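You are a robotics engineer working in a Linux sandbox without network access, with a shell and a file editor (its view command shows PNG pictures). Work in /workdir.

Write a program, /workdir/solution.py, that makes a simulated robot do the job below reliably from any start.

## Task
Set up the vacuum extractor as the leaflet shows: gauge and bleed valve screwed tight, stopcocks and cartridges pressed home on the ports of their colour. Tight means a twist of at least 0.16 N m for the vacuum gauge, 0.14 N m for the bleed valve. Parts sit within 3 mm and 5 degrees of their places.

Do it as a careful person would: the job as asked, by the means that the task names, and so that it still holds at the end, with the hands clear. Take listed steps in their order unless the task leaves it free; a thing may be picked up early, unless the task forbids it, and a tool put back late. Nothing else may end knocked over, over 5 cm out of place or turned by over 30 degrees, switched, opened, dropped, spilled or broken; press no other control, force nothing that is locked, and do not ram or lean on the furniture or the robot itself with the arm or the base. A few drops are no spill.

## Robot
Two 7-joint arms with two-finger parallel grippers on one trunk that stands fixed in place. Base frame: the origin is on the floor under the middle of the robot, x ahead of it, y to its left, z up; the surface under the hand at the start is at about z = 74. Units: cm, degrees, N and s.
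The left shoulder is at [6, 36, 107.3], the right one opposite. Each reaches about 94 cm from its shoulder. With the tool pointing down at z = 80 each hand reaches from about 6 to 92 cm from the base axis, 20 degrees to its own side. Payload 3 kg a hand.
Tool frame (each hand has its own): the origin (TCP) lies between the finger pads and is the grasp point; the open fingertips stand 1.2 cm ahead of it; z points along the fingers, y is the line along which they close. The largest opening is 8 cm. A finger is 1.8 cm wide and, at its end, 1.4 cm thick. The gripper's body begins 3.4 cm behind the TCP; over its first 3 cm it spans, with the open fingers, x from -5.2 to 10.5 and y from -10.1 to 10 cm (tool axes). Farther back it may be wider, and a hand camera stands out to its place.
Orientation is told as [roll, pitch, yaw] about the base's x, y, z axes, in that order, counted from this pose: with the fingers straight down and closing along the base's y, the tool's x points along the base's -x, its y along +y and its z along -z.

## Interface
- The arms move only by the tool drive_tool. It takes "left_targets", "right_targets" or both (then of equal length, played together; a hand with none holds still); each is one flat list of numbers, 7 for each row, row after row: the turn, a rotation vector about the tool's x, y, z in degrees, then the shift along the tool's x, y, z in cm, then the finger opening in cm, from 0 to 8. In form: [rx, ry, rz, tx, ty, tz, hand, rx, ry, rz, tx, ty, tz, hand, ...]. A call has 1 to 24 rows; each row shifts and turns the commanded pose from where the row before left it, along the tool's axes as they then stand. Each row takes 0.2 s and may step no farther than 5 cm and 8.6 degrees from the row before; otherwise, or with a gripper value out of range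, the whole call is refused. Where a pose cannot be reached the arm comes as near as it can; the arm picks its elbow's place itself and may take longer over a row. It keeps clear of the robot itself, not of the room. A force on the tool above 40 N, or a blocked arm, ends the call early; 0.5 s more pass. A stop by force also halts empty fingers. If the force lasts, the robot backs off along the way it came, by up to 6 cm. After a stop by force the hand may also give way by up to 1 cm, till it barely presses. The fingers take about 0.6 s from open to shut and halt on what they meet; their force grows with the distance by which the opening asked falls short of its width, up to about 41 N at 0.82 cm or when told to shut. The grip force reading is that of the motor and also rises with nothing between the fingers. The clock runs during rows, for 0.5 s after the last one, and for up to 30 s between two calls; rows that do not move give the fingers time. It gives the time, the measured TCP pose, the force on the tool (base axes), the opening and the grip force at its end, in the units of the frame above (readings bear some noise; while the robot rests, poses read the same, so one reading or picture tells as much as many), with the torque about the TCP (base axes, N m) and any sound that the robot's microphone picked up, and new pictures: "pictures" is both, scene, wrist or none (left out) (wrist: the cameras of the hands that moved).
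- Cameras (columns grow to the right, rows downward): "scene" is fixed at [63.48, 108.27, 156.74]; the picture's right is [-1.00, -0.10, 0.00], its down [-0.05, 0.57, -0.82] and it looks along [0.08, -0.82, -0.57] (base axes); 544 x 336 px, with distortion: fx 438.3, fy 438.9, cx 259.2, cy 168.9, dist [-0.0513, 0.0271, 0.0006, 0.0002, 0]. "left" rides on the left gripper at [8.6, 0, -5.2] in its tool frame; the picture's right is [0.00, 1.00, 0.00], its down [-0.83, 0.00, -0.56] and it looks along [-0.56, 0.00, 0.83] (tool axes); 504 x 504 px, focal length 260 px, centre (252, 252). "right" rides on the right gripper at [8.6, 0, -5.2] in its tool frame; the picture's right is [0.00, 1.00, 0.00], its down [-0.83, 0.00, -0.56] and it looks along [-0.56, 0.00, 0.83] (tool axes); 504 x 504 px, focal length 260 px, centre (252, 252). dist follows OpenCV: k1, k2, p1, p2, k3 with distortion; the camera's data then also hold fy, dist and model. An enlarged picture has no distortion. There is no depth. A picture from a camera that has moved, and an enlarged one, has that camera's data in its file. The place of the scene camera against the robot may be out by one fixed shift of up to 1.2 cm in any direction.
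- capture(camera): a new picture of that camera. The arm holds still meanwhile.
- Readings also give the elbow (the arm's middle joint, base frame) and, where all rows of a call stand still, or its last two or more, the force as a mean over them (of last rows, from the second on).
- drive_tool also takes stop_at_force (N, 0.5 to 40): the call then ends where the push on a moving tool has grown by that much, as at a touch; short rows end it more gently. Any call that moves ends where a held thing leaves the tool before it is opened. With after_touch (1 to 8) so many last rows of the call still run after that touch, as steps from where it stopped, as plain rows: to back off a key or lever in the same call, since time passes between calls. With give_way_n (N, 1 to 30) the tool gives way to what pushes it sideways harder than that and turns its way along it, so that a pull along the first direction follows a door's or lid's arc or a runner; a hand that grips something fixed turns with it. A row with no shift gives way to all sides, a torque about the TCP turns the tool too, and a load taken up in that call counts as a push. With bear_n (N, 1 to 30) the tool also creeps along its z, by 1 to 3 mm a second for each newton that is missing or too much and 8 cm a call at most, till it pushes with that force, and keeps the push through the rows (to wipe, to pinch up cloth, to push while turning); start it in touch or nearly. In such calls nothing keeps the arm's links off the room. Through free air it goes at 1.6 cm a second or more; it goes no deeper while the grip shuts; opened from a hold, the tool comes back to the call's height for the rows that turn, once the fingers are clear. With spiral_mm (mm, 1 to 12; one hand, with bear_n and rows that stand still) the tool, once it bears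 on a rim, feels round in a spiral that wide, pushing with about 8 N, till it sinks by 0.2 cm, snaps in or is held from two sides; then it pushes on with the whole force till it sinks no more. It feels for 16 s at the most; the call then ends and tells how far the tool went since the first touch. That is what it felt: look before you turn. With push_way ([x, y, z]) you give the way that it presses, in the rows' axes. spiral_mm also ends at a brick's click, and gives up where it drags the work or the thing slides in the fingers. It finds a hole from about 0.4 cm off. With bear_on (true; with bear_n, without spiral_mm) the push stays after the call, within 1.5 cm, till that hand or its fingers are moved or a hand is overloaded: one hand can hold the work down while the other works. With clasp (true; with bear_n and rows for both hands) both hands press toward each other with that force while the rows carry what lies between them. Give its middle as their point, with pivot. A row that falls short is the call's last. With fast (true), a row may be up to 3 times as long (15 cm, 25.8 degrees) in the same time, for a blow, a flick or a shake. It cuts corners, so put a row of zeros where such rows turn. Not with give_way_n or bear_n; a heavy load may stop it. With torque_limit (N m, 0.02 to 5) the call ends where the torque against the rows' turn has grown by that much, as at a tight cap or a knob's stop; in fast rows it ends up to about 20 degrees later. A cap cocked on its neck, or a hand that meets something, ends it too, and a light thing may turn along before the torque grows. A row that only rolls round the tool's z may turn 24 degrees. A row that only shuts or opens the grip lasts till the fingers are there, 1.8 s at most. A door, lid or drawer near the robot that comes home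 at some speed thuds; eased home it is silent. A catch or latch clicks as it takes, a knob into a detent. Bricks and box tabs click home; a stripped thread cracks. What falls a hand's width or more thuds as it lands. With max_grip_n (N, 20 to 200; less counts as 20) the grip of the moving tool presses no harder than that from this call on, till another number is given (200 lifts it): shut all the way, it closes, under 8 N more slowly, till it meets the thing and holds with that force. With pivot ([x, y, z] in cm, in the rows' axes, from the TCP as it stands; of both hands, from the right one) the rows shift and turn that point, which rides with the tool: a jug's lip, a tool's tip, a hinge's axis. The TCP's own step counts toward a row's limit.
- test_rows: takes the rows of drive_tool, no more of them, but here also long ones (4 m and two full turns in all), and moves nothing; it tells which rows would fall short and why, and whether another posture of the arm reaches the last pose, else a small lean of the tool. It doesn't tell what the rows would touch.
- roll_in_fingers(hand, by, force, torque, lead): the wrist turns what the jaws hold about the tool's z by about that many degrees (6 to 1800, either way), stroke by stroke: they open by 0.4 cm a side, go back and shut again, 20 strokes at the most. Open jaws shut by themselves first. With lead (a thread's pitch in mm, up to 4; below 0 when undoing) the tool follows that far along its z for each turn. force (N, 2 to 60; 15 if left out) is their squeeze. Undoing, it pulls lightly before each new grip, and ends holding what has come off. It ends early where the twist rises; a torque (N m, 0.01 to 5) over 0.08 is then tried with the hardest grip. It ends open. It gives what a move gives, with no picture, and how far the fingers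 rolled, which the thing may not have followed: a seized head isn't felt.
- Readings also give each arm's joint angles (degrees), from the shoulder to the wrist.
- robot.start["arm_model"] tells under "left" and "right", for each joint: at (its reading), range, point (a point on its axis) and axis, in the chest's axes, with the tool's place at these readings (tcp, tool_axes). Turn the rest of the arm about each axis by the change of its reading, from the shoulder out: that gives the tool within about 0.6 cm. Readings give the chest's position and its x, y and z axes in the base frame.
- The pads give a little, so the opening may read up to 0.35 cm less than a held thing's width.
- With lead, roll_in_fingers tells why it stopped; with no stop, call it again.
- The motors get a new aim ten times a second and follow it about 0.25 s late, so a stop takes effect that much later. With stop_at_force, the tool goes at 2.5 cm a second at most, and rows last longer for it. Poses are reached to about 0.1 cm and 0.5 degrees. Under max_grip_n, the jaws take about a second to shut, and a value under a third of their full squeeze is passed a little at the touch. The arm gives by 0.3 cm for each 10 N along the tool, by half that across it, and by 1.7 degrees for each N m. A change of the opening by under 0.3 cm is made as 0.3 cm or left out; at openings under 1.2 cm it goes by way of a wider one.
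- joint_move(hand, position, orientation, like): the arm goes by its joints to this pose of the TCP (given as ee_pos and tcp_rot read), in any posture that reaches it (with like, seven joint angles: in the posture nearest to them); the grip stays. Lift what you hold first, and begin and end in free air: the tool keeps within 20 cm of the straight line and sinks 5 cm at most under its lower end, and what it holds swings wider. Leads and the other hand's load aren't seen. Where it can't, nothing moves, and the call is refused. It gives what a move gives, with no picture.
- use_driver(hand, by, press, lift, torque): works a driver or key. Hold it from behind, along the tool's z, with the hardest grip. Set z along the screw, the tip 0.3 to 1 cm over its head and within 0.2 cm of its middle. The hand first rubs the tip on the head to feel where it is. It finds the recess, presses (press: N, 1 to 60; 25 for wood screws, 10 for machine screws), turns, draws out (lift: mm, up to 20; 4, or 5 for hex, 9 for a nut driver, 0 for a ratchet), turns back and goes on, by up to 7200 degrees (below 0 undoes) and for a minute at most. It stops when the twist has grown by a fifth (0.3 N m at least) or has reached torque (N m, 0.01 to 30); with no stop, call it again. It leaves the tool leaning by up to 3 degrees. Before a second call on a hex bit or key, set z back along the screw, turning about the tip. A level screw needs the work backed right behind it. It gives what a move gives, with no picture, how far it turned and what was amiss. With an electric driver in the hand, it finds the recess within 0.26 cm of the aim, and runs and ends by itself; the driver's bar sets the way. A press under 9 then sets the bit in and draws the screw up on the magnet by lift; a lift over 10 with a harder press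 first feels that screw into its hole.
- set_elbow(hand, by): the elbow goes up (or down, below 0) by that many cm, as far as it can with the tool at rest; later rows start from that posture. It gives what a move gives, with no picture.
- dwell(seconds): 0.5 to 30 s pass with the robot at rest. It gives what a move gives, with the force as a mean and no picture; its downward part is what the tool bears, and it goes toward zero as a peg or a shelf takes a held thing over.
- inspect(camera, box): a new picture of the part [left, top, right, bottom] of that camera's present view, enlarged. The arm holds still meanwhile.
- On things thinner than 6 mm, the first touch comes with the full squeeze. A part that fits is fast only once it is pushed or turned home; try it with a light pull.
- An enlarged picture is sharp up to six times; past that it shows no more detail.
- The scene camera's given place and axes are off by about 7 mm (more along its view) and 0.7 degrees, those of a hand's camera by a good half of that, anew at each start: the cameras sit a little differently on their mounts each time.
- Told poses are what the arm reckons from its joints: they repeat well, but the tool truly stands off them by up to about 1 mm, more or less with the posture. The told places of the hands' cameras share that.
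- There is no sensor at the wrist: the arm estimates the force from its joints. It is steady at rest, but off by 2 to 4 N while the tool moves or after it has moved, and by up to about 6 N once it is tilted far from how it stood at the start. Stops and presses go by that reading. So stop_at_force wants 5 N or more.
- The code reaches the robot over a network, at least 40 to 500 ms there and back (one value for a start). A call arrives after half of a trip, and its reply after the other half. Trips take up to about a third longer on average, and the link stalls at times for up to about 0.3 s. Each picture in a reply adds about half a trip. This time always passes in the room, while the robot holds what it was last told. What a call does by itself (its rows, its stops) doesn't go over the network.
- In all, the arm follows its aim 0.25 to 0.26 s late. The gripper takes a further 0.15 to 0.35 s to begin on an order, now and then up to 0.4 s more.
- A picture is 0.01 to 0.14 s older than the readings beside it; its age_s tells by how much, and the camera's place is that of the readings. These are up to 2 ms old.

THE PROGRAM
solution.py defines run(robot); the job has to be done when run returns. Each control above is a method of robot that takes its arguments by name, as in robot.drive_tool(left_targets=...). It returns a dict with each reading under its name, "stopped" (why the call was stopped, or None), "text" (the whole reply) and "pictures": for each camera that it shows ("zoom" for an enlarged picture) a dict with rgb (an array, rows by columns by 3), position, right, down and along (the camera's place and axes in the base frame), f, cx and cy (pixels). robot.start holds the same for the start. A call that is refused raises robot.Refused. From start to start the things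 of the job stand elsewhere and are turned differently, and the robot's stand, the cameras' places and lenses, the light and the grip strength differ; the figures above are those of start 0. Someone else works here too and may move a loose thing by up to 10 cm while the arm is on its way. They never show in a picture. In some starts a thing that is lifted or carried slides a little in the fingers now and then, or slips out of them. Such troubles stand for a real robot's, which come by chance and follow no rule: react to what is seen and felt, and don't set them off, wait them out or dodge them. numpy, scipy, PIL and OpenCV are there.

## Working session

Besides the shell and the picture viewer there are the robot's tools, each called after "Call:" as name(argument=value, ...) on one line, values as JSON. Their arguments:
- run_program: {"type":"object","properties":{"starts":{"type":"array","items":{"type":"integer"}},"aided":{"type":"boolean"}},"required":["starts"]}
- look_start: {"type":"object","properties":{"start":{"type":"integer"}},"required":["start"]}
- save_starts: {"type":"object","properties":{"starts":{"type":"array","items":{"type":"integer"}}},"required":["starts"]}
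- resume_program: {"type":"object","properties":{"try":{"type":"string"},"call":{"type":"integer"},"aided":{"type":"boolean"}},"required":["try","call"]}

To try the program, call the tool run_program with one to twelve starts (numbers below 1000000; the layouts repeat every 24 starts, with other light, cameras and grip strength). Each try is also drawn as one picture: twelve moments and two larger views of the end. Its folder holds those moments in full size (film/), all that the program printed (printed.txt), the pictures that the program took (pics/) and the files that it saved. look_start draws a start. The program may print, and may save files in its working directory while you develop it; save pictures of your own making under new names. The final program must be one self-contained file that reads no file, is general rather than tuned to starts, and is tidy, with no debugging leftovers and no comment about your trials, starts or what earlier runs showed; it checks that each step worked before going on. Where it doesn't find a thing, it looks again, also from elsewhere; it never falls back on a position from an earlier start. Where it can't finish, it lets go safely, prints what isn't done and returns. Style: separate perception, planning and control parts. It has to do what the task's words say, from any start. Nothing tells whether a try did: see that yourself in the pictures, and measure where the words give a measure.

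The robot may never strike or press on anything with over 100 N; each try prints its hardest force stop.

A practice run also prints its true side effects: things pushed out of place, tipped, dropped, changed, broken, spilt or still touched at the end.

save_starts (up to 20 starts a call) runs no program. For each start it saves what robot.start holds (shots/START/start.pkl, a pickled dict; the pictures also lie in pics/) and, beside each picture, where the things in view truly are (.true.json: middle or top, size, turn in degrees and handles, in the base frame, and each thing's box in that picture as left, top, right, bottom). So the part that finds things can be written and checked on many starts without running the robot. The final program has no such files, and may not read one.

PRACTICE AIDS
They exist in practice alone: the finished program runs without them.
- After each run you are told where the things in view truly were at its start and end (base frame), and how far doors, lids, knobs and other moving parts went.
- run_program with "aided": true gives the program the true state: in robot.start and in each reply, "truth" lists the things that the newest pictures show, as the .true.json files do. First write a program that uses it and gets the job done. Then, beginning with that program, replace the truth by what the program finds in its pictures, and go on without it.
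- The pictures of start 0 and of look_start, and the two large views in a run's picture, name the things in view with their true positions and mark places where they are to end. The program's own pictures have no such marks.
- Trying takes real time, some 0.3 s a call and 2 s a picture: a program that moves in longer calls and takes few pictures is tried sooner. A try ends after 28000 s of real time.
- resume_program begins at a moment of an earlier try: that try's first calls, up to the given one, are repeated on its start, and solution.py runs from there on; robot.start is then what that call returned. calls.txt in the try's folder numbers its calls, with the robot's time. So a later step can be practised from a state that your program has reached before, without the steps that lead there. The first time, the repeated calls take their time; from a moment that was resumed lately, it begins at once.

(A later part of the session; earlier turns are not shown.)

```bash
cd /workdir && sed -n 1,330p src/5_job.py
```

```text
# ======================================================================
# The job
# ======================================================================

class Workplace:
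    """The two arms and the things known to be round them."""

    def __init__(self, robot):
        readings = dict(robot.start)
        self.arms = {side: Arm(robot, side, readings) for side in SIGN}
        self.things = []

    def every(self, kind):
        return [thing for thing in self.things if thing.kind == kind]

    def the(self, kind):
        return self.every(kind)[0]

    def others(self, *things):
        left_out = [part for thing in things for part in thing.family]
        return [thing for thing in self.things if thing not in left_out and not thing.lost]

    def travel(self, arm, goal):
        for other in self.arms.values():
            if other is not arm:
                self.park(other)
        self.follow_route(arm, within_reach(goal, arm.side))

    def park(self, arm):
        rest = tool_at((52, 42 * SIGN[arm.side], 110), -30 * SIGN[arm.side])
        if apart(arm.pose, rest)[0] > 2:
            self.follow_route(arm, rest)

    def follow_route(self, arm, goal):
        body = np.vstack([hand_shape(max(arm.jaws, arm.opening)).skin(1.2)]
                         + [apply(part.local, part.shape.skin(1.0)) for part in arm.load])
        floor = BENCH + (TANK_RIM + 1.5 if level_distance(arm.pose, goal) > 5 else 0)
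        arm.move(*route(arm.pose, goal, arm.side, body, self.others(*arm.load), floor))


STANDS = {"left": ("tank", "rack", "tube holder", "fitting holder"),
          "right": ("lid", "stopcock holder", "cartridge holder")}
# The agreement from which one picture is enough to tell where a thing stands.
SURE = {"tank": 0.42, "rack": 0.62, "lid": 0.68, "tube holder": 0.45, "fitting holder": 0.5,
        "stopcock holder": 0.64, "cartridge holder": 0.6}


class Scout(Workplace):
    """Moves the hand cameras about to find and measure things."""

    def view(self, arm, thing, points=None):
        return arm.look(points, screens_of(self.others(thing)))

    def search(self, arm, things, middle, spans):
        """Looks for standing things round a place, from one viewpoint after another."""
        sightings, sign = {thing: [] for thing in things}, SIGN[arm.side]
        known = self.others(*things, *arm.load)
        x, y = np.clip(middle[0] - 2, 55, 71), sign * np.clip(sign * middle[1], 6, 45)
        for dx, dy, yaw in ((0, 0, 0), (-4, 7, -50), (-7, -3, 35), (-8, 4, -120)):
            self.travel(arm, tool_at((x + dx, y + sign * dy, 109), sign * yaw, 15))
            view = arm.look(None, screens_of(arm.load))
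            for thing, earlier in list(sightings.items()):
                found = [(mark, pose) for mark, pose in search_bench(view, thing.whole, middle, spans)
                         if clearance(apply(standing(pose), thing.shape.skin(1.0)) + (0, 0, 0.5), known) > -0.4]
                mark, pose = found[0] if found else (0, thing.pose)
                if mark > SURE[thing.kind] or any(mark > 0.3 and apart(pose, seen)[0] < 1.5 for seen in earlier):
                    thing.pose = standing(facing_like(pose, thing.pose))
                    del sightings[thing]
                earlier.append(pose)
            if not sightings:
                return view
        raise Trouble(f"the {next(iter(sightings))} is not to be found")

    def survey(self, arm, target):
        """Finds the things on the arm's side and calibrates its camera on one of them."""
        things = [Thing(kind, frame(yaw=-90)) for kind in STANDS[arm.side]]
        for thing in things:
            for kind, place in STOCK.get(thing.kind, ()):
                Thing(kind, thing.pose @ frame(*place), thing)
        view = self.search(arm, things, (73, 19 * SIGN[arm.side]), (22, 28))
        self.things += [part for thing in things for part in thing.family]
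        target = self.the(target)
        for _ in range(3):
            if self.calibrate(arm, target):
                break
            self.search(arm, [target], target.pose[:2, 3], (13, 13))
        else:
            raise Trouble(f"the {arm.side} camera could not be calibrated")
        view.pose = view.told @ arm.correction
        for thing in things:
            if thing is not target:
                thing.pose = fit_standing(view, thing.whole, thing.pose)[1]

    def calibrate(self, arm, thing):
        groups, poses = [], []
        for height, yaws in ((24, (0, -90, -180)), (16, (-180, -90))):
            groups.append([])
            for yaw in yaws:
                self.travel(arm, tool_at(thing.pose[:3, 3] + (0, 0, height), yaw * SIGN[arm.side]))
                view = arm.look()
                rough = candidates([view], thing.shape, spun(thing.pose, range(-4, 5)), (2.4, 2.4), 0.2)[0]
                groups[-1].append(view)
                poses.append(fit([view], thing.shape, rough, (3, 3, 1, 1, 1, 20), 0.4))
                if agreement([view], thing.shape, poses[-1]) < 0.5:
                    return False
        correction, pose = calibrate(groups, thing.shape, poses)
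        if min(agreement([view], thing.shape, pose) for group in groups for view in group) < 0.5:
            return False
        arm.correction, thing.pose = correction, pose
        return True

    def locate(self, arm, thing):
        """Measures where a thing stands, with all that it bears, near its known place."""
        whole = thing.whole
        view = self.view(arm, thing, apply(thing.pose, whole.corners * (1.1, 1.3, 1)))
        mark, thing.pose = fit_standing(view, whole, thing.pose)
        if thing.kind in STOCK and mark < 0.7:
            # A row of like parts also matches fairly well one slot off.
            shifted = max((fit_standing(view, whole, thing.pose @ frame(x)) for x in (-4.5, 4.5)), key=first)
            if shifted[0] > mark + 0.1:
                mark, thing.pose = shifted
        if thing.kind == "tank" and not thing.load:
            thing.pose = fit([view], feet_shape(), thing.pose, STANDING)
        return mark, view

    def sight(self, arm, thing, viewpoint):
        """Measures a standing thing from a viewpoint, given in its frame; looks farther if it seems to have gone."""
        needed = 0.45 if thing.kind in STOCK else SURE[thing.kind]
        for _ in range(4):
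            self.travel(arm, upright(thing.pose) @ viewpoint)
            before = thing.pose
            mark, view = self.locate(arm, thing)
            if mark < needed:
                thing.pose, needed = before, 0.25
                self.search(arm, [thing], before[:2, 3], (13, 13))
                if apart(before, thing.pose)[0] > 1.5:
                    raise Moved(f"the {thing} has been moved")
            elif apart(before, thing.pose)[0] < 1.2:
                return view
        raise Trouble(f"the {thing} does not keep its place")

    def measure(self, arm, part):
        """Measures from close by where a part rests."""
        view = self.view(arm, part, apply(part.pose, part.shape.corners))
        mark, part.pose = best_fit([view], part.shape, [part.pose], (0.3, 0.3, 0.03, 0.3, 0.3, 2), 0.15)
        return mark, view

    def measure_held(self, arm, part, grips):
        """Measures how a part lies in the fingers, from guesses at that in the tool frame."""
        view = self.view(arm, part, apply(part.pose, part.shape.corners + (0, 0, -0.5)))
        mark, pose = max((fit_held(view, part.shape, arm.pose @ grip, arm.pose) for grip in grips), key=first)
        if mark > 0.3:
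            part.pose = pose
        return mark, view

    def measure_seat(self, arm, seat):
        """Measures from close by where a seat's base lies round its mouth."""
        base, shape, trust = seat.base, seat.base.whole, (0.3, 0.3, 0.02, 0.05, 0.05, 0.2)
        if base.kind in SLOT_RADIUS:
            shape.ring(*seat.spot[:2, 3], base.shape.height, SLOT_RADIUS[base.kind], 48)
            trust = (0.15, 0.15, 0.15, 0.05, 0.05, 0.2)
        mouth = upright(raised(seat.pose, seat.depth))
        view = self.view(arm, base, apply(mouth, Shape().ring(0, 0, 0, 2.5).points))
        mark, base.pose = best_fit([view], shape, [base.pose], trust, 0.15, mouth)
        return mark, view

    def measure_seated(self, arm, part):
        view = self.view(arm, part, apply(part.pose, part.shape.corners))
        rough = candidates([view], part.shape, [part.pose], (0.6, 0.6), 0.06)
        mark, part.pose = best_fit([view], part.shape, [part.pose, *rough], (0.3, 0.3, 0.15, 2, 2, 5), 0.2)
        return mark, view

    def read_colours(self, arm, kind):
        holder = self.the(f"{kind} holder")
        for yaw in (90, 130, 50, 90):
            with suppress(Moved):
                view = self.sight(arm, holder, tool_at((0, -2, 20), yaw, 15))
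                for part in holder.load:
                    part.colour = part_colour(view, part, part.pose)
            if {part.colour for part in self.every(kind)} == set(COLOURS):
                return
        raise Trouble(f"the colours in the {holder} are not clear")

    def read_ports(self, arm):
        """Tells the lid's ends apart by the brass boss; gives the place of each colour's port."""
        lid = self.the("lid")
        for yaw in (0, 40, -40, 0):
            with suppress(Moved):
                view = self.sight(arm, lid, tool_at((0, 0, 19), yaw + np.copysign(90, -yaw_of(lid.pose))))
                brass, black = (view.colours(apply(lid.pose, Shape().ring(x, 0, BOSS_TOP, 0.86).points)).sum()
                                for x in BOSSES.values())
                if black > brass:
                    lid.pose = lid.pose @ turn(0, 0, 180)
                ports = {ring_colour(view, lid.pose, x, LID_TOP, 0.95): x for x in PORTS}
                if set(ports) == set(COLOURS):
                    return ports
        raise Trouble("the colours of the ports are not clear")


# The agreement from which several pictures are enough to tell how a part lies, where that is more than usual.
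LIKELY = {"rack": 0.62, "lid": 0.6, "gauge": 0.52}


class Finder(Scout):
    """Looks for parts that have got lost."""

    def find(self, part, seat):
        """Finds a part in its seat, in a slot near the place where it was lost, or else lying about."""
        found = part.kind in LONG and self.find_long(part)
        places = feasible((level_distance(part.pose, place.pose), place) for place in (seat, *free_slots(part))
                          if not found or apart(part.pose, place.pose)[0] < 1.5)
        found |= any(self.find_perched(part, place) for distance, place in places if distance < 15)
        if not found and (part.fast or part.kind in LONG or not self.find_fallen(part)):
            raise Missing(f"the {part} is not to be found")
        part.lost = False

    def two_views(self, part, points):
        """Pictures of the points from two sides, by the part's own hand unless they lie far over."""
        own = SIDE[part.kind]
        arm = self.arms[own if SIGN[own] * points[:, 1].mean() > -10 else OTHER[own]]
        views = []
        for tool in plan_views(points, arm.side, self.others(part)):
            self.travel(arm, tool)
            views.append(self.view(arm, part, points))
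        return views

    def find_perched(self, part, seat):
        """Tells whether the part stands in the seat."""
        stand = seat.base.root
        for _ in range(2):
            with suppress(Trouble):
                self.sight(self.arms[SIDE[part.kind]], stand, tool_at((0, -2, stand.whole.height + 14), 90, 15))
                break
        views = self.two_views(part, apply(seat.pose, part.shape.corners))
        mark, pose = fit_perched(views, part, seat.pose)
        sits = apart(pose, seat.pose)[0] < seat.play + 0.15 and tilt_of(pose) < 5
        if mark > 0.3 and sits and colour_fits(views, part, pose):
            part.put(pose, seat.base)
        return part.carrier is seat.base

    def overviews(self, part):
        """Pictures of the bench from above, first round the place where the part was lost."""
        own = SIDE[part.kind]
        for side in (own, OTHER[own]):
            sign = SIGN[side]
            y = np.clip(sign * part.pose[1, 3], 8, 40)
            for x, y, yaw in ((70, y, 0), (67, y, -90), (68, 12, -170), (62, 45, -60)):
                self.travel(self.arms[side], tool_at((x, sign * y, 109), sign * yaw, 15))
                yield self.view(self.arms[side], part)

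    def find_fallen(self, part):
        """Tells whether a small part has been found lying about."""
        things, tried = self.others(part), []
        for overview in self.overviews(part):
            for point in telltales(overview, part, things, 3):
                if all(np.linalg.norm(point - other) > 1.5 for other in tried):
                    tried.append(point)
                    views = self.two_views(part, point + Shape().ring(0, 0, 0, part.shape.height).points)
                    if self.settle_on(part, views, fit_fallen(views, part, point, overview.eye)):
                        return True
        return False

    def find_long(self, part):
        """Tells whether the rack or the lid has been found, upright or askew."""
        overviews = self.overviews(part)
        for pair in zip(overviews, overviews):
            mark, pose = search_bench(pair[0], part.shape, part.pose[:2, 3], (18, 18))[0]
            if mark > SURE[part.kind]:
                part.pose = standing(facing_like(pose, part.pose))
                return True
            marks, poses = zip(*search_askew(pair, part))
            if marks[0] > 0.55:
                views = [*pair, *self.two_views(part, apply(poses[0], part.shape.corners))]
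                if self.settle_on(part, views, fit_askew(views, part.shape, poses[:3])):
                    return True
        return False

    def settle_on(self, part, views, fits):
        """Takes the best of the fits, given as (agreement, pose), that can be the part; tells whether there is one."""
        solid = [thing for thing in self.others(part) if thing is not part.home]
        options = []
        for mark, pose in fits:
            skin = apply(pose, part.shape.skin())
            over_bench = skin[skin[:, 0] >= min(FRONT, np.median(skin[:, 0]))]
            sunk = max(0, -0.12 - clearance(over_bench, solid, from_above=False))
            if part.kind in COLOURED:
                mark += 0.1 * any(part_colour(view, part, pose) == (part.colour or "yellow") for view in views)
            if mark > LIKELY.get(part.kind, 0.44) and sunk < 0.33 and colour_fits(views, part, pose):
                options.append((sunk / 2 - mark, pose))
        if options:
            part.pose = cheapest(options)[1]
        return bool(options)


# The wrist's twist for each thread, which lies above the part's by the friction of the joint.
THREADS = {"gauge": 0.34, "valve": 0.27}
PUSH_FITS = ("stopcock", "cartridge")


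class Handler(Finder):
    """Takes parts up and puts them down."""

    def take(self, arm, part, seat):
        """Grasps a part that stands ready, so that it can go to the seat."""
        hold, stand = plan_pick(part, seat, arm.side, self.others(part)), part.root
        arm.jaws = OPENING[part.kind]
        if tilt_of(stand.pose) < 2 and stand.pose[2, 3] < BENCH + 0.5:
            over = inv(stand.pose) @ part.pose @ hold
            self.sight(arm, stand, raised(over, max(8, 15 - over[2, 3])))
        else:
            self.travel(arm, short_of(part.pose @ hold, 8))
        self.seize(arm, part, hold, WIDTH[part.kind] - 0.45, WIDTH[part.kind] + 0.25)

    def seize(self, arm, part, hold, narrowest, widest):
        """From above a part: measures it once more, then grasps it at the hold, a tool pose in its frame."""
        part.bad_holds.append(hold)
        before = part.pose
        arm.move(*[short_of(before @ hold, 3.5)] * 2)
        mark, view = self.measure(arm, part)
        if mark < 0.3 or not colour_fits([view], part, part.pose):
            raise Trouble(f"the {part} is not in its place")
        spin = yaw_of(inv(before) @ part.pose)
        if abs(spin) > 8 and part.carrier is not None:
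            raise Moved(f"the {part} is turned otherwise than it seemed")
        goal = part.pose @ turn(0, 0, -spin * has_fallen_over(part)) @ hold
        arm.move(short_of(goal, 2.2))
        if arm.feel(goal, step=1, stop_at_force=7) and apart(arm.pose, goal)[0] > 0.25:
            raise Trouble(f"the fingers met the {part} too early")
```

```bash
cd /workdir && sed -n 330,601p src/5_job.py
```

```text
            raise Trouble(f"the fingers met the {part} too early")
        arm.grasp(part, narrowest, widest)
        part.bad_holds.pop()

    def bring(self, arm, part, seat):
        """Carries the held part to the mouth of a seat."""
        base, stand = seat.base, seat.base.root
        over = raised(seat.pose @ inv(part.local), seat.depth + 2)
        if base.kind not in STOCK:
            self.sight(arm, stand, inv(stand.pose) @ over @ frame(-7 if part.kind in LONG else 0))
        if base.kind in STOCK or part.kind in LONG:
            self.travel(arm, raised(seat.pose @ inv(part.local), seat.depth + 2))
        if self.measure_held(arm, part, [part.local])[0] < 0.3:
            raise Trouble(f"it is not clear how the {part} lies in the fingers")
        if part.kind in LONG:
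            way = [pose @ inv(part.local) for pose in corner_first(raised(seat.pose, seat.depth), arm.side)]
            arm.move(way[0])
            arm.feel(*(tool for tool in way for _ in range(2)), step=0.3, stop_at_force=22)
        else:
            self.measure_seat(arm, seat)
            arm.move(raised(seat.pose @ inv(part.local), seat.depth + 0.5))

    def insert(self, arm, part, seat, grope=False):
        """Lowers the held part into the seat with a light push."""
        goal = seat.pose @ inv(part.local)
        arm.heard = ""
        left = self.push_in(arm, seat, goal)
        if grope and left > seat.play:
            arm.drive([np.zeros(6)] * 2, bear_n=8, spiral_mm=3, push_way=(-arm.pose[2, :3]).tolist())
            left = self.push_in(arm, seat, raised(arm.pose, (goal - arm.pose)[2, 3]))
        if left > seat.play and "snap" not in arm.heard:
            arm.rise(max(1, seat.depth + 1 - left))
            raise Trouble(f"the {part} stopped {left:.1f} cm short of its seat")

    def push_in(self, arm, seat, goal):
        """Moves the hand down toward the goal until it touches; gives the way that is left."""
        arm.feel(raised(goal, -seat.push / 20), step=0.5, stop_at_force=seat.push)
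        if (arm.pose - goal)[2, 3] > seat.play - 0.2:
            # The hand backs off after a touch, and a thread that has taken would lift the lid with it.
            arm.feel(raised(goal, seat.play - 0.35), step=0.2, stop_at_force=seat.push + 6)
        return (arm.pose - goal)[2, 3]

    def deliver(self, arm, part, seat):
        """Gets the held part into a seat; gives the seat, turned as the part is, or None if it does not go in."""
        for attempt in range(4):
            tool = plan_place(part.kind, part.local, seat, arm.side, self.others(part))[1]
            if tool is None:
                break
            met = seat._replace(spot=inv(seat.base.pose) @ tool @ part.local)
            try:
                self.bring(arm, part, met)
                self.insert(arm, part, met, attempt > 0 and part.kind not in LONG)
                return met
            except Trouble as trouble:
                if not arm.still_holds():
                    raise
                print(trouble)
        return None

    def fasten(self, arm, part, seat):
        """Screws or presses the inserted part home, if it is of that kind, and lets go of it."""
        if part.kind in PUSH_FITS:
            for force in (20, 30):
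                if "snap" not in arm.heard:
                    arm.feel(raised(arm.pose, -2.4), step=0.15, stop_at_force=force)
            if "snap" not in arm.heard:
                raise Trouble(f"the {part} did not snap home")
            # The hand backs off after a touch; the lid must not hang from it when the fingers open.
            arm.move(raised(arm.pose, min(0, (seat.pose - part.pose)[2, 3]) - 0.05))
        part.put(seat.pose, seat.base)
        if part.kind not in THREADS:
            arm.grip(OPENING[part.kind])
        elif not arm.screw(THREADS[part.kind]):
            raise Trouble(f"the {part} does not get tight")
        part.fast = part.kind in (*THREADS, *PUSH_FITS)
        arm.rise(4)

    def pick_up(self, part):
        """Takes up a part that has fallen over."""
        side, tool, opening = plan_rescue(part, free_slots(part), self.others(part))
        arm = self.arms[side]
        arm.jaws = opening
        self.travel(arm, short_of(tool, 6))
        self.seize(arm, part, inv(part.pose) @ tool, 0.3, opening)
        arm.rise(4, 1.0)
        self.measure_held(arm, part, settled_grips(part))

    def set_down(self, arm, part):
        """Stands the held part in a free slot of its holder, or else lays it on the bench."""
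        slot = plan_stand(part.kind, part.local, free_slots(part), arm.side, self.others(part))[1]
        if slot is None or self.deliver(arm, part, slot) is None:
            self.travel(arm, raised(plan_lay(part.kind, part.local, arm.side, self.others(part)), 3))
            self.lower(arm, part)
        self.abandon(arm, part)

    def lower(self, arm, part):
        """Lowers a part, if it is still held, until it touches what is below."""
        with suppress(Trouble):
            if arm.still_holds():
                arm.feel(raised(arm.pose, BENCH - 0.2 - part.points()[:, 2].min()), step=0.5, stop_at_force=6)

    def abandon(self, arm, part):
        """Opens the fingers and lifts them off a part, whose place is then in doubt."""
        part.put(part.pose, None)
        part.lost = True
        if arm.jaws == 0:
            arm.grip(max(OPENING[part.kind], arm.opening + 0.9))
        arm.feel(*[raised(arm.pose, 4)] * 2, step=1.5)


TRIES = 10


class Fitter(Handler):
    """Carries out single steps, and mends what goes wrong in them."""

    def draw_tank(self):
        """Draws the tank to where both hands reach all its ports."""
        arm, tank = self.arms["left"], self.the("tank")
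        for _ in range(TRIES):
            place = plan_tank(tank, self.others(tank))
            if apart(place, tank.pose)[0] < 1.5:
                return
            try:
                self.carry_tank(arm, tank, place)
            except Moved as trouble:
                print(trouble)
            except Trouble as trouble:
                print(trouble)
                self.lower(arm, tank)
                self.abandon(arm, tank)
                tank.pose, tank.lost = standing(tank.pose), False
                self.search(arm, [tank], tank.pose[:2, 3], (13, 13))
        raise Trouble("the tank could not be drawn within reach")

    def carry_tank(self, arm, tank, place):
        arm.jaws = OPENING["tank"]
        self.sight(arm, tank, raised(tank_grip(np.eye(4)), 9))
        hold = tank_grip(upright(tank.pose))
        arm.move(raised(hold, 2.5))
        arm.move(hold, step=1, stop_at_force=8)
        arm.grasp(tank, 0.3, WIDTH["tank"] + 0.25)
        goal = place @ inv(tank.local)
        arm.move(raised(arm.pose, 0.9), step=0.3)
        body = apply(tank.local, tank.shape.skin(1.0))
        arm.move(*route(raised(hold, 0.9), raised(goal, 0.9), arm.side, body, self.others(tank), BENCH, 1.2), step=1.5)
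        arm.move(raised(goal, 0.5))
        arm.move(raised(arm.pose, -0.9), step=0.2)
        tank.put(place, None)
        arm.grip(OPENING["tank"])
        self.sight(arm, tank, raised(tank_grip(np.eye(4)), 9))

    def install(self, part, base, spot):
        """Fits a part at a spot of its base."""
        seat = Seat(base, spot, *ENTRY[part.kind])
        for _ in range(TRIES):
            try:
                self.make_ready(part, seat)
                self.fit(self.arms[SIDE[part.kind]], part, seat)
                return
            except Missing:
                raise
            except Moved as trouble:
                print(trouble)
            except Trouble as trouble:
                print(trouble)
                self.regroup(part)
        raise Trouble(f"the {part} could not be fitted")

    def make_ready(self, part, seat):
        """Sees to it that the part's place is known and that it stands there, ready to be taken."""
        for _ in range(5):
            if isinstance(part.carrier, Arm):
                self.set_down(part.carrier, part)
            if part.lost:
                self.find(part, seat)
            if not has_fallen_over(part):
                return
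            self.pick_up(part)
        raise Trouble(f"the {part} could not be stood up")

    def fit(self, arm, part, seat):
        seated = part.carrier is seat.base
        if seated and (part.fast or part.kind not in (*THREADS, *PUSH_FITS)):
            return
        self.take(arm, part, seat)
        if seated and part.kind in THREADS:
            self.insert(arm, part, seat)
        else:
            arm.rise(4, 1.0)
            seat = self.deliver(arm, part, seat)
            if seat is None:
                raise Trouble(f"the {part} does not go in")
        self.fasten(arm, part, seat)
        mark = self.measure_seated(arm, part)[0]
        distance, angle = apart(seat.spot, part.local)
        if mark < 0.3 or distance > 0.45 or angle > 5:
            raise Trouble(f"the {part} does not sit as it should")
        part.local = frame(*part.local[:2, 3], seat.spot[2, 3], yaw_of(part.local)) if part.kind in LONG else seat.spot

    def regroup(self, part):
        """After a mishap: unless the part is still held, draws the hand off it."""
        arm = min(self.arms.values(), key=lambda arm: apart(arm.pose, part.pose)[0])
        if not arm.still_holds():
            self.abandon(arm, part)


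class Job(Fitter):
    """The leaflet's steps."""

    def __init__(self, robot):
        super().__init__(robot)
        self.ports = {}
        self.steps = [("finding the things", self.find_things), ("the rack", self.fit_rack),
                      ("the tubes", self.fit_tubes), ("the lid", self.fit_lid),
                      ("the gauge and the bleed valve", self.screw_fittings),
                      ("the stopcocks", self.fit_stopcocks), ("the cartridges", self.fit_cartridges)]

    def find_things(self):
        self.survey(self.arms["right"], "lid")
        self.ports = self.read_ports(self.arms["right"])
        self.survey(self.arms["left"], "rack")

    def fit_rack(self):
        self.draw_tank()
        self.install(self.the("rack"), self.the("tank"), frame(0, 0, TANK_FLOOR))

    def fit_tubes(self):
        for tube, x in zip(self.every("tube"), sorted(PORTS, key=abs)):
            self.install(tube, self.the("rack"), frame(x, 0, RACK_BASE))

    def fit_lid(self):
        self.draw_tank()
        self.install(self.the("lid"), self.the("tank"), frame(0, 0, TANK_RIM - LID_UNDERSIDE))

    def screw_fittings(self):
        for kind, x in BOSSES.items():
            self.install(self.the(kind), self.the("lid"), frame(x, 0, BOSS_TOP - STEM))

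    def fit_by_colour(self, kind, height):
        self.read_colours(self.arms[SIDE[kind]], kind)
        for part in sorted(self.every(kind), key=lambda part: self.ports[part.colour]):
            self.install(part, self.the("lid"), frame(self.ports[part.colour], 0, height))

    def fit_stopcocks(self):
        self.fit_by_colour("stopcock", STOPCOCK_FOOT)

    def fit_cartridges(self):
        self.fit_by_colour("cartridge", CARTRIDGE_FOOT)

    def leave(self):
        """Puts down what is still held and takes the hands away."""
        for arm in self.arms.values():
            for part in list(arm.load):
                try:
                    self.set_down(arm, part)
                except Trouble:
                    self.lower(arm, part)
                    self.abandon(arm, part)
            with suppress(Trouble):
                self.park(arm)


def run(robot):
    job = Job(robot)
    for index, (_, step) in enumerate(job.steps):
        try:
            step()
        except Exception as trouble:
            print(f"{trouble}; not done: " + ", ".join(name for name, _ in job.steps[index:]))
            break
    job.leave()
```

```bash
cd /workdir && cat devtail.py exp.sh body.py && cat t_plan.py && ls runs | tail -15 && cat runs/032_start133/log.txt | cut -c1-170 | head -70
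```

```text
# ---------------------------------------------------------------- dev only
import pickle as _pk, traceback as _tb, time as _time
LOG = []; NCALL = [0]
import builtins as _bi
_lf = []
def print(*a):
    if not _lf: _lf.append(open('log.txt', 'w'))
    _bi.print(*a, file=_lf[0], flush=True)
def say(arm, tag=''):
    r = arm.readings; h = arm.side
    st = (r.get('stopped') or '').replace('the force on the tool changed by as much as was asked', 'touch').split('; the commanded')[0].replace('stopped in ', '')
    print(tag, 'call', NCALL[0], 't', r['time'], r[h+'_ee_pos'], r[h+'_tcp_rot'], 'F', r[h+'_ft_force'], 'Tz', r[h+'_wrist_torque'][2], 'o', r[h+'_opening'], r[h+'_finger_force'], st[:130], r.get('heard') or '')
def keep(view, tag, items=()):
    LOG.append(dict(tag=tag, rgb=cv2.imencode('.jpg', view.rgb, [1, 97, cv2.IMWRITE_JPEG_SAMPLING_FACTOR, cv2.IMWRITE_JPEG_SAMPLING_FACTOR_444])[1].ravel(), told=view.told, pose=view.pose, f=view.focal, centre=view.centre, screens=[(s.solids, p) for s, p in view.screens],
                    marks=[view.project(view.edges(s, p)[0]) for s, p in items], poses=[p for s, p in items], call=NCALL[0]))
def ps(p): return '(%.2f %.2f %.2f | yaw %.2f tilt %.2f)' % (*p[:3, 3], yaw_of(p), tilt_of(p))
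def pl(p): return '(%.2f %.2f %.2f | dir %.0f tilt %.1f)' % (*p[:3, 3], bearing(p[:, 2]), tilt_of(p))
def dump(): _pk.dump(LOG, open('log.pkl', 'wb'))
def _wrap(name):
    f = getattr(Job, name)
    def g(self, arm, x, *a, **k):
        thing = x.base if name == 'measure_seat' else x
        before = thing.pose.copy()
        out = f(self, arm, x, *a, **k)
        mark, view = out
        d = inv(arm.pose if name == 'measure_held' else upright(before))
        ch = (d @ thing.pose)[:3, 3] - (d @ before)[:3, 3]
        extra = part_colour(view, thing, thing.pose) if thing.colour and name == 'measure' else ''
        print('  [%d] %s %s %.2f %s change %s rot %s' % (len(LOG), name, thing, mark, ps(thing.pose), ch.round(2), rotvec(d @ thing.pose @ inv(before) @ inv(d)).round(2)), extra)
        keep(view, f'{name} {thing}', [(thing.whole, thing.pose)]); LOG[-1]['tool'] = arm.pose; LOG[-1]['before'] = before
        return out
    setattr(Job, name, g)
for _n in ('locate', 'measure', 'measure_held', 'measure_seat', 'measure_seated'): _wrap(_n)
_sb = search_bench
def search_bench(view, shape, middle, spans):
    r = _sb(view, shape, middle, spans)
    print('  [%d] search %.2f %s next %.2f' % (len(LOG), r[0][0], ps(r[0][1]), max([b for b, Q in r if apart(Q, r[0][1])[0] > 1] + [0])))
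    keep(view, 'search', [(shape, r[0][1])]); return r
_cal = calibrate
def calibrate(groups, shape, poses):
    c, P = _cal(groups, shape, poses)
    print('  calib', c[:3, 3].round(2), rotvec(c).round(2), ps(P), [round(agreement([v], shape, P), 2) for g in groups for v in g]); return c, P
_fp = fit_perched
def fit_perched(views, part, spot):
    m, P = _fp(views, part, spot)
    print('  [%d] perched %s %.2f %s off %s' % (len(LOG), part, m, ps(P), (P - spot)[:3, 3].round(2)))
    for v in views: keep(v, f'perched {part}', [(part.shape, P)])
    return m, P
_tt = telltales
def telltales(view, part, things, count):
    r = _tt(view, part, things, count)
    print('  [%d] telltales %s' % (len(LOG), part), [p.round(1).tolist() for p in r]); keep(view, f'overview {part}')
    LOG[-1]['marks'] = [view.project(np.array(r))] if r else []; LOG[-1]['things'] = [(t.kind, t.pose) for t in things]; LOG[-1]['lost'] = part.pose
    return r
_sa = search_askew
def search_askew(views, part):
    r = _sa(views, part); print('  [%d] askew' % len(LOG), [(round(m, 2), apply(p, (0, 0, part.shape.height / 2)).round(1).tolist(), round(yaw_of(p)), round(tilt_of(p))) for m, p in r[:2]])
    for v in views: keep(v, 'askew', [(part.shape, r[0][1])])
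    return r
_so = Job.settle_on
def _s(self, part, views, fits):
    fits = sorted(fits, key=first, reverse=True); ok = _so(self, part, views, fits)
    P = part.pose if ok else fits[0][1]
    print('  [%d] settle %s %s' % (len(LOG), part, ok), pl(P), [(round(m, 2), round(tilt_of(p)), round(clearance(apply(p, part.shape.skin()), [t for t in self.others(part) if t is not part.home], from_above=False), 2)) for m, p in fits[:3]])
    for v in views: keep(v, f'settle {part}', [(part.shape, P)]); LOG[-1]['things'] = [(t.kind, t.pose) for t in self.others(part)]
    return ok
Job.settle_on = _s
def truth_of(J, part):
    T = {}
    for cam in ('scene', 'left', 'right'):
        for t in J.arms['left'].robot.capture(camera=cam).get('truth', []):
            if part.kind in t['name'] and (part.colour or '') in t['name']: T[tuple(t['centre'])] = (t['centre'], t['yaw'], t['tilt'])
    known = [apply(t.pose, (0, 0, t.shape.height / 2)) for t in J.others(part) if t.kind == part.kind]
    return [t for t in T.values() if all(np.linalg.norm(t[0] - q) > 1 for q in known)]
_find = Job.find
def _f(self, part, seat):
    mark(self, 'find ' + str(part)); print('  lost at', ps(part.pose))
    try: _find(self, part, seat)
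    finally: print('  FOUND' if not part.lost else '  NOT FOUND', part, 'on', part.carrier, 'mid', apply(part.pose, (0, 0, part.shape.height / 2)).round(1), pl(part.pose), 'truth', truth_of(self, part) if 'truth' in self.arms['left'].robot.start else '')
Job.find = _f
_pr = plan_rescue
def plan_rescue(part, slots, things):
    t = _time.process_time(); side, tool, opening = _pr(part, slots, things)
    print('  rescue', side, 'lean', split(tool, side).round(0), 'hold', (inv(part.pose) @ tool)[:3, 3].round(2), 'axis in tool', (inv(tool) @ part.pose)[:3, 2].round(2), opening, 'cpu %.0f' % (_time.process_time() - t))
    return side, tool, opening
_pl = plan_lay
def plan_lay(kind, grip, side, things):
    t = _time.process_time(); tool = _pl(kind, grip, side, things)
    print('  lay', side, tool[:3, 3].round(1), split(tool, side).round(0), pl(tool @ grip), 'cpu %.0f' % (_time.process_time() - t)); return tool
_call = Arm.call
def _c(self, control, **a):
    s = _call(self, control, **a)
    if s or control != 'drive_tool' or self.readings.get('heard'): say(self, '    ' + control[:5] + ' ' + str({k: v for k, v in a.items() if 'targets' not in k and k not in ('hand', 'push_way')}) + ' ' + str(self.readings.get('fingers rolled', '') if control != 'drive_tool' else ''))
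    self.readings.pop('heard', None)
    return s
Arm.call = _c
_mv = Arm.move
def _m(self, *goals, **k):
    _mv(self, *goals, **k); d, a = apart(self.pose, goals[-1])
    if d > 0.9 or a > 2.5: print('    !short %.2f cm %.1f deg' % (d, a), goals[-1][:3, 3].round(1), split(goals[-1], self.side).round(0), 'margin %.1f' % reach_margin(goals[-1], self.side), self.readings['text'][:200].replace('\n', ' '))
Arm.move = _m
_gr = Arm.grasp
def _g(self, thing, *a):
    try: _gr(self, thing, *a)
    finally: print('    grasp', thing, 'o', self.opening, 'call', NCALL[0])
Arm.grasp = _g
_ins = Job.insert
def _i(self, arm, part, seat, *a):
    try: _ins(self, arm, part, seat, *a)
    finally: print('    inserted', seat.base, ps(inv(seat.pose) @ part.pose), 'lean %.0f' % np.linalg.norm(split(arm.pose, arm.side)[:3]), 'yaw %.0f' % split(arm.pose, arm.side)[3], 'o', arm.opening)
Job.insert = _i
class Counted:
    def __init__(s, robot): s.r = robot; s.start = robot.start; s.Refused = robot.Refused
    def __getattr__(s, n):
        def f(**k): NCALL[0] += 1; return getattr(s.r, n)(**k)
        return f
def state_of(J):
    idx = lambda c: J.things.index(c) if c in J.things else (c.side if c is not None else None)
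    return dict(things=[(t.kind, t.colour, t.pose.round(5).tolist(), idx(t.carrier), idx(t.home), t.lost, t.fast, [h.round(4).tolist() for h in t.bad_holds]) for t in J.things], arms=[(a.correction.tolist(), a.jaws, a.width) for a in J.arms.values()], ports=J.ports, done=[J.things.index(t) for t in DONE], call=NCALL[0])
DONE = []
def load_state(J, S):
    J.things = [Thing(e[0], np.array(e[2])) for e in S['things']]
    for t, (k, c, p, i, h, lost, fast, bad) in zip(J.things, S['things']):
        t.colour, t.lost, t.fast, t.home, t.bad_holds = c, lost, fast, None if h is None else J.things[h], [np.array(b) for b in bad]
        if i is not None: t.put(np.array(p), J.arms[i] if isinstance(i, str) else J.things[i])
    for a, (c, j, w) in zip(J.arms.values(), S['arms']): a.correction, a.jaws, a.width = np.array(c), j, w
    J.ports = S['ports']; DONE[:] = [J.things[i] for i in S['done']]; NCALL[0] = S['call']
_T0 = _time.time(); STATES = {}
def mark(J, name):
    print('== %s call %d t %.0f real %.0f cpu %.0f' % (name, NCALL[0], J.arms['left'].readings['time'], _time.time() - _T0, _time.process_time()))
    STATES[NCALL[0]] = state_of(J); _pk.dump(STATES, open('states.pkl', 'wb'))
_inst = Job.install
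def _in(self, part, *a):
    if part in DONE: return
    mark(self, str(part)); _inst(self, part, *a); DONE.append(part)
Job.install = _in
_dt = Job.draw_tank
def _d(self): mark(self, 'tank'); return _dt(self)
Job.draw_tank = _d

# forced slips: SLIPS[part] = rows of motion after the grasp at which the fingers open for a moment
SLIPS = {}
_drive = Arm.drive
def _dr(self, rows, **o):
    part = self.load[0] if self.load else None
    if part in SLIPS and not o and any(np.abs(r).max() > 0 for r in rows):
        k = SLIPS[part]
        if k >= len(rows): SLIPS[part] -= len(rows)
        else:
            del SLIPS[part]
            rows = [*rows, *[np.zeros(6)] * 3][:k + 3][-24:]; k = len(rows) - 3
            self.call('drive_tool', **{self.side + '_targets': [float(v) for i, r in enumerate(rows) for v in (*r, 0 if i < k else min(8, self.width + 1))]})
            print('!! FORCED SLIP', part, ps(part.pose))
            rows = [np.zeros(6)] * 6
    return _drive(self, rows, **o)
Arm.drive = _dr
#!/bin/sh
cat src/[1-5]_*.py devtail.py ${1:-body.py} > solution.py && python -c "import solution"

def run(robot):
    J = Job(Counted(robot))
    try:
        for name, step in J.steps: step()
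        print('DONE')
    except Exception:
        print(_tb.format_exc()[-900:])
        for arm in J.arms.values(): say(arm, 'end'); keep(arm.look(), 'end')
    try: J.leave()
    except Exception: print(_tb.format_exc()[-900:])
    mark(J, 'end'); dump()
from dev import *
import sys
from multiprocessing import Pool
names=dict(rack='rack',lid='lid',tubes='tube holder',fittings='fitting holder',stopcocks='stopcock holder',cartridges='cartridge holder',tank='tank')
def one(s):
    B={names[k]:Thing(names[k],frame(v[0],v[1],74,v[2])) for k,v in layout(s).items()}
    for n,st in STOCK.items():
        for k,a in st: Thing(k,B[n].pose@frame(*a),B[n])
    roots=list(B.values()); tank=B['tank']; rack,lid=B['rack'],B['lid']
    allt=lambda p:[t for r in roots if r.carrier is None for t in r.family if t not in p.family]
    out=[]; t0=time.time()
    def draw():
        P=plan_tank(tank,allt(tank)); m=min(reach_margin(tool_at(apply(P,(x,0,22)),-60*SIGN[side]),side) for side,x in(("right",PORTS[0]),("left",BOSSES["valve"])))
        out.append('T(%.0f %.0f %.0f d%.0f m%.1f)'%(P[0,3],P[1,3],yaw_of(P),apart(P,tank.pose)[0],m)); tank.pose=P
    def do(p,seat,car):
        side=SIDE[p.kind]; seat=Seat(car,seat,*ENTRY[p.kind])
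        try:
            h=plan_pick(p,seat,side,allt(p)); c,tl=plan_place(p.kind,inv(h),seat,side,allt(p))
            cl=min(clearance(apply(p.pose@h,hand_shape(WIDTH[p.kind]+.9).skin()),allt(p)),clearance(apply(tl,hand_shape(WIDTH[p.kind]+.7).skin()),allt(p)))
            l=np.linalg.norm(split(p.pose@h,side)[:3]); m=min(reach_margin(p.pose@h,side),reach_margin(raised(tl,8),side))
            out.append(p.kind[0]+('%d'%(yaw_of(h@FINGERS_DOWN).__round__()) if p.kind=='stopcock' else '')+('/%.0f'%l if l>1 else '')+('(m%.1f)'%m if m<2 else '')+('(c%.2f)'%cl if cl<.3 else ''))
        except Trouble: out.append(p.kind+' FAIL')
        p.put(seat.pose,car)
    draw(); do(rack,frame(0,0,1),tank)
    for p,x in zip(sorted(B['tube holder'].load,key=lambda t:-reach_margin(tool_at(t.pose[:3,3]),'left')),sorted(PORTS,key=abs)): do(p,frame(x,0,.4),rack)
    draw(); do(lid,frame(0,0,9.3),tank)
    for p in list(B['fitting holder'].load): do(p,frame(BOSSES[p.kind],0,4.15),lid)
    L=list(B['stopcock holder'].load)
    for i,x in zip((1,3,0,2),PORTS): do(L[i],frame(x,0,3.65),lid)
    L=list(B['cartridge holder'].load)
    for i,x in zip((2,0,3,1),PORTS): do(L[i],frame(x,0,6.25),lid)
    return '%d %s %.0fs'%(s,' '.join(out),time.time()-t0)
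with Pool(2) as P: print('\n'.join(P.map(one,range(24))))
031_start127
031_start128
031_start129
032_start130
032_start131
032_start132
032_start133
032_start134
032_start135
032_start136
032_start137
032_start138
032_start139
032_start140
032_start141
  [0] search 0.91 (62.37 -13.45 73.98 | yaw -90.62 tilt 0.00) next 0.53
  [1] search 0.62 (70.45 -23.44 74.04 | yaw -88.21 tilt 0.01) next 0.48
  [2] search 0.70 (83.22 -21.02 73.91 | yaw -123.18 tilt 0.01) next 0.54
  [3] search 0.54 (70.43 -23.37 73.96 | yaw -88.29 tilt 0.01) next 0.42
  calib [ 0.17 -0.24 -0.16] [-0.3  -0.06 -0.07] (62.32 -13.37 74.00 | yaw -90.57 tilt 0.03) [0.9, 0.9, 0.9, 0.9, 0.9]
  [4] locate lid 0.92 (62.33 -13.35 74.01 | yaw -90.55 tilt 0.01) change [-0.02  0.01  0.01] rot [-0.03 -0.03  0.02] 
  [5] search 0.65 (76.32 2.81 74.08 | yaw -74.02 tilt 0.06) next 0.36
  [6] search 0.89 (59.51 35.42 74.18 | yaw -82.93 tilt 0.10) next 0.50
  [7] search 0.53 (83.36 26.60 74.05 | yaw -119.99 tilt 0.03) next 0.38
  [8] search 0.68 (70.33 23.50 74.04 | yaw -114.81 tilt 0.01) next 0.48
  calib [-0.07  0.09  0.47] [-0.25  0.06  0.06] (59.93 35.33 74.00 | yaw -82.94 tilt 0.03) [0.85, 0.91, 0.82, 0.82, 0.87]
== tank call 30 t 84 real 133 cpu 23
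  [9] locate tank 0.81 (76.58 2.89 74.00 | yaw -74.05 tilt 0.01) change [-0.02  0.04  0.01] rot [ 0.02 -0.    0.06] 
    grasp tank o 0.0 call 35
the fingers did not close on the tank as they should
  [10] search 0.55 (85.33 3.82 74.04 | yaw -71.83 tilt 0.04) next 0.21
  [11] locate tank 0.60 (85.38 3.82 73.97 | yaw -71.84 tilt 0.01) change [ 0.01  0.05 -0.03] rot [ 0.01 -0.01 -0.01] 
    !short 4.87 cm 0.2 deg [81.7  2.6 87.4] [  0.   0.   0. -72.] margin -2.0 time: 118.5 left_ee_pos: [79.77, 3.45, 91.78] left_tcp_rot: [0.2, -0.1, -71.9] left_ft_force
    !short 6.33 cm 0.2 deg [81.7  2.6 84.9] [  0.   0.   0. -72.] margin -2.0 time: 119.8 left_ee_pos: [79.82, 3.48, 90.86] left_tcp_rot: [0.2, -0.1, -71.9] left_ft_force
    grasp tank o 0.0 call 44
the fingers did not close on the tank as they should
  [12] search 0.54 (85.34 3.82 74.04 | yaw -71.75 tilt 0.05) next 0.32
  [13] locate tank 0.63 (85.37 3.80 73.99 | yaw -71.87 tilt 0.02) change [ 0.03  0.03 -0.01] rot [ 0.01 -0.02 -0.12] 
    !short 4.79 cm 0.3 deg [81.7  2.6 87.4] [  0.   0.   0. -72.] margin -2.0 time: 140.8 left_ee_pos: [79.64, 3.43, 91.65] left_tcp_rot: [0.1, 0.1, -71.6] left_ft_force:
    !short 6.31 cm 0.3 deg [81.7  2.6 84.9] [  0.   0.   0. -72.] margin -2.0 time: 142.1 left_ee_pos: [79.72, 3.38, 90.84] left_tcp_rot: [-0.1, -0.2, -72.0] left_ft_forc
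    grasp tank o 0.0 call 53
the fingers did not close on the tank as they should
  [14] search 0.53 (85.31 3.82 74.03 | yaw -71.81 tilt 0.04) next 0.33
  [15] locate tank 0.60 (85.38 3.80 73.99 | yaw -71.85 tilt 0.02) change [ 0.04  0.06 -0.01] rot [ 0.01 -0.01 -0.05] 
    !short 4.87 cm 0.2 deg [81.7  2.6 87.4] [  0.   0.   0. -72.] margin -2.0 time: 162.5 left_ee_pos: [79.64, 3.46, 91.72] left_tcp_rot: [-0.1, 0.2, -71.8] left_ft_force
    !short 6.32 cm 0.2 deg [81.7  2.6 84.9] [  0.   0.   0. -72.] margin -2.0 time: 163.8 left_ee_pos: [79.67, 3.39, 90.83] left_tcp_rot: [0.0, 0.2, -71.8] left_ft_force:
    grasp tank o 0.0 call 62
the fingers did not close on the tank as they should
  [16] search 0.54 (85.32 3.82 74.03 | yaw -71.86 tilt 0.03) next 0.33
  [17] locate tank 0.59 (85.37 3.78 73.98 | yaw -71.89 tilt 0.02) change [ 0.07  0.04 -0.02] rot [ 0.   -0.02 -0.03] 
    !short 4.83 cm 0.3 deg [81.7  2.6 87.4] [  0.   0.   0. -72.] margin -2.0 time: 184.4 left_ee_pos: [79.73, 3.47, 91.71] left_tcp_rot: [0.3, 0.0, -71.9] left_ft_force:
    !short 6.36 cm 0.2 deg [81.7  2.6 84.9] [  0.   0.   0. -72.] margin -2.0 time: 185.8 left_ee_pos: [79.81, 3.43, 90.9] left_tcp_rot: [0.2, 0.0, -71.9] left_ft_force: 
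    grasp tank o 0.0 call 71
the fingers did not close on the tank as they should
  [18] search 0.54 (85.31 3.82 74.05 | yaw -71.82 tilt 0.04) next 0.33
  [19] locate tank 0.60 (85.37 3.80 74.00 | yaw -71.84 tilt 0.02) change [ 0.04  0.05 -0.  ] rot [ 0.   -0.02 -0.02] 
    !short 4.90 cm 0.3 deg [81.7  2.6 87.4] [  0.   0.   0. -72.] margin -2.0 time: 207.0 left_ee_pos: [79.65, 3.43, 91.78] left_tcp_rot: [-0.2, -0.2, -72.0] left_ft_forc
    !short 6.29 cm 0.3 deg [81.7  2.6 84.9] [  0.   0.   0. -72.] margin -2.0 time: 208.3 left_ee_pos: [79.68, 3.42, 90.8] left_tcp_rot: [-0.2, -0.1, -72.0] left_ft_force
    grasp tank o 0.0 call 80
the fingers did not close on the tank as they should
  [20] search 0.55 (85.34 3.81 74.03 | yaw -71.84 tilt 0.04) next 0.35
  [21] locate tank 0.62 (85.37 3.80 74.00 | yaw -71.85 tilt 0.01) change [ 0.02  0.02 -0.  ] rot [ 0.   -0.01 -0.01] 
    !short 4.80 cm 0.3 deg [81.7  2.6 87.4] [  0.   0.   0. -72.] margin -2.0 time: 230.0 left_ee_pos: [79.71, 3.45, 91.7] left_tcp_rot: [0.2, 0.1, -71.6] left_ft_force: 
    !short 6.29 cm 0.4 deg [81.7  2.6 84.9] [  0.   0.   0. -72.] margin -2.0 time: 231.3 left_ee_pos: [79.82, 3.48, 90.85] left_tcp_rot: [0.3, 0.1, -71.6] left_ft_force:
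    grasp tank o 0.0 call 89
the fingers did not close on the tank as they should
    !short 17.26 cm 73.0 deg [ 70.1   6.4 109. ] [ 0. 15.  0.  0.] margin 0.9 time: 238.6 left_ee_pos: [79.58, 3.52, 94.88] left_tcp_rot: [0.5, -0.1, -71.6] left_ft_force
  [22] search 0.64 (85.36 3.80 74.00 | yaw -71.93 tilt 0.04) next 0.37
  [23] locate tank 0.59 (85.35 3.80 73.98 | yaw -71.86 tilt 0.01) change [-0.01 -0.01 -0.02] rot [ 0.   -0.01  0.07] 
    !short 4.99 cm 0.4 deg [81.6  2.6 87.4] [  0.   0.   0. -72.] margin -2.0 time: 247.4 left_ee_pos: [79.75, 3.42, 91.92] left_tcp_rot: [0.1, -0.3, -72.1] left_ft_force
    !short 6.29 cm 0.6 deg [81.6  2.6 84.9] [  0.   0.   0. -72.] margin -2.0 time: 248.7 left_ee_pos: [79.83, 3.45, 90.83] left_tcp_rot: [-0.2, -0.5, -72.0] left_ft_forc
    grasp tank o 0.0 call 98
the fingers did not close on the tank as they should
  [24] search 0.54 (85.34 3.84 74.05 | yaw -71.79 tilt 0.05) next 0.32
  [25] locate tank 0.62 (85.36 3.81 73.99 | yaw -71.84 tilt 0.02) change [ 0.03  0.02 -0.01] rot [ 0.01 -0.02 -0.05] 
    !short 4.90 cm 0.3 deg [81.7  2.6 87.4] [  0.   0.   0. -72.] margin -2.0 time: 269.9 left_ee_pos: [79.73, 3.52, 91.8] left_tcp_rot: [0.2, 0.1, -71.7] left_ft_force: 
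    !short 6.39 cm 0.3 deg [81.7  2.6 84.9] [  0.   0.   0. -72.] margin -2.0 time: 271.3 left_ee_pos: [79.7, 3.45, 90.91] left_tcp_rot: [0.2, 0.1, -71.7] left_ft_force: 
    grasp tank o 0.0 call 107
the fingers did not close on the tank as they should
    !short 17.26 cm 73.1 deg [ 70.1   6.4 109. ] [ 0. 15.  0.  0.] margin 0.9 time: 279.0 left_ee_pos: [79.56, 3.59, 94.85] left_tcp_rot: [0.2, -0.4, -71.7] left_ft_force
  [26] search 0.65 (85.35 3.78 73.99 | yaw -71.98 tilt 0.02) next 0.34
  [27] locate tank 0.61 (85.38 3.83 73.99 | yaw -71.85 tilt 0.02) change [-0.04  0.04 -0.01] rot [ 0.01 -0.02  0.13] 
    !short 4.85 cm 0.3 deg [81.7  2.6 87.4] [  0.   0.   0. -72.] margin -2.0 time: 288.7 left_ee_pos: [79.62, 3.43, 91.7] left_tcp_rot: [0.2, 0.1, -71.7] left_ft_force: 
    !short 6.27 cm 0.2 deg [81.7  2.6 84.9] [  0.   0.   0. -72.] margin -2.0 time: 290.0 left_ee_pos: [79.78, 3.37, 90.82] left_tcp_rot: [0.2, 0.0, -71.7] left_ft_force:
    grasp tank o 0.0 call 116
```

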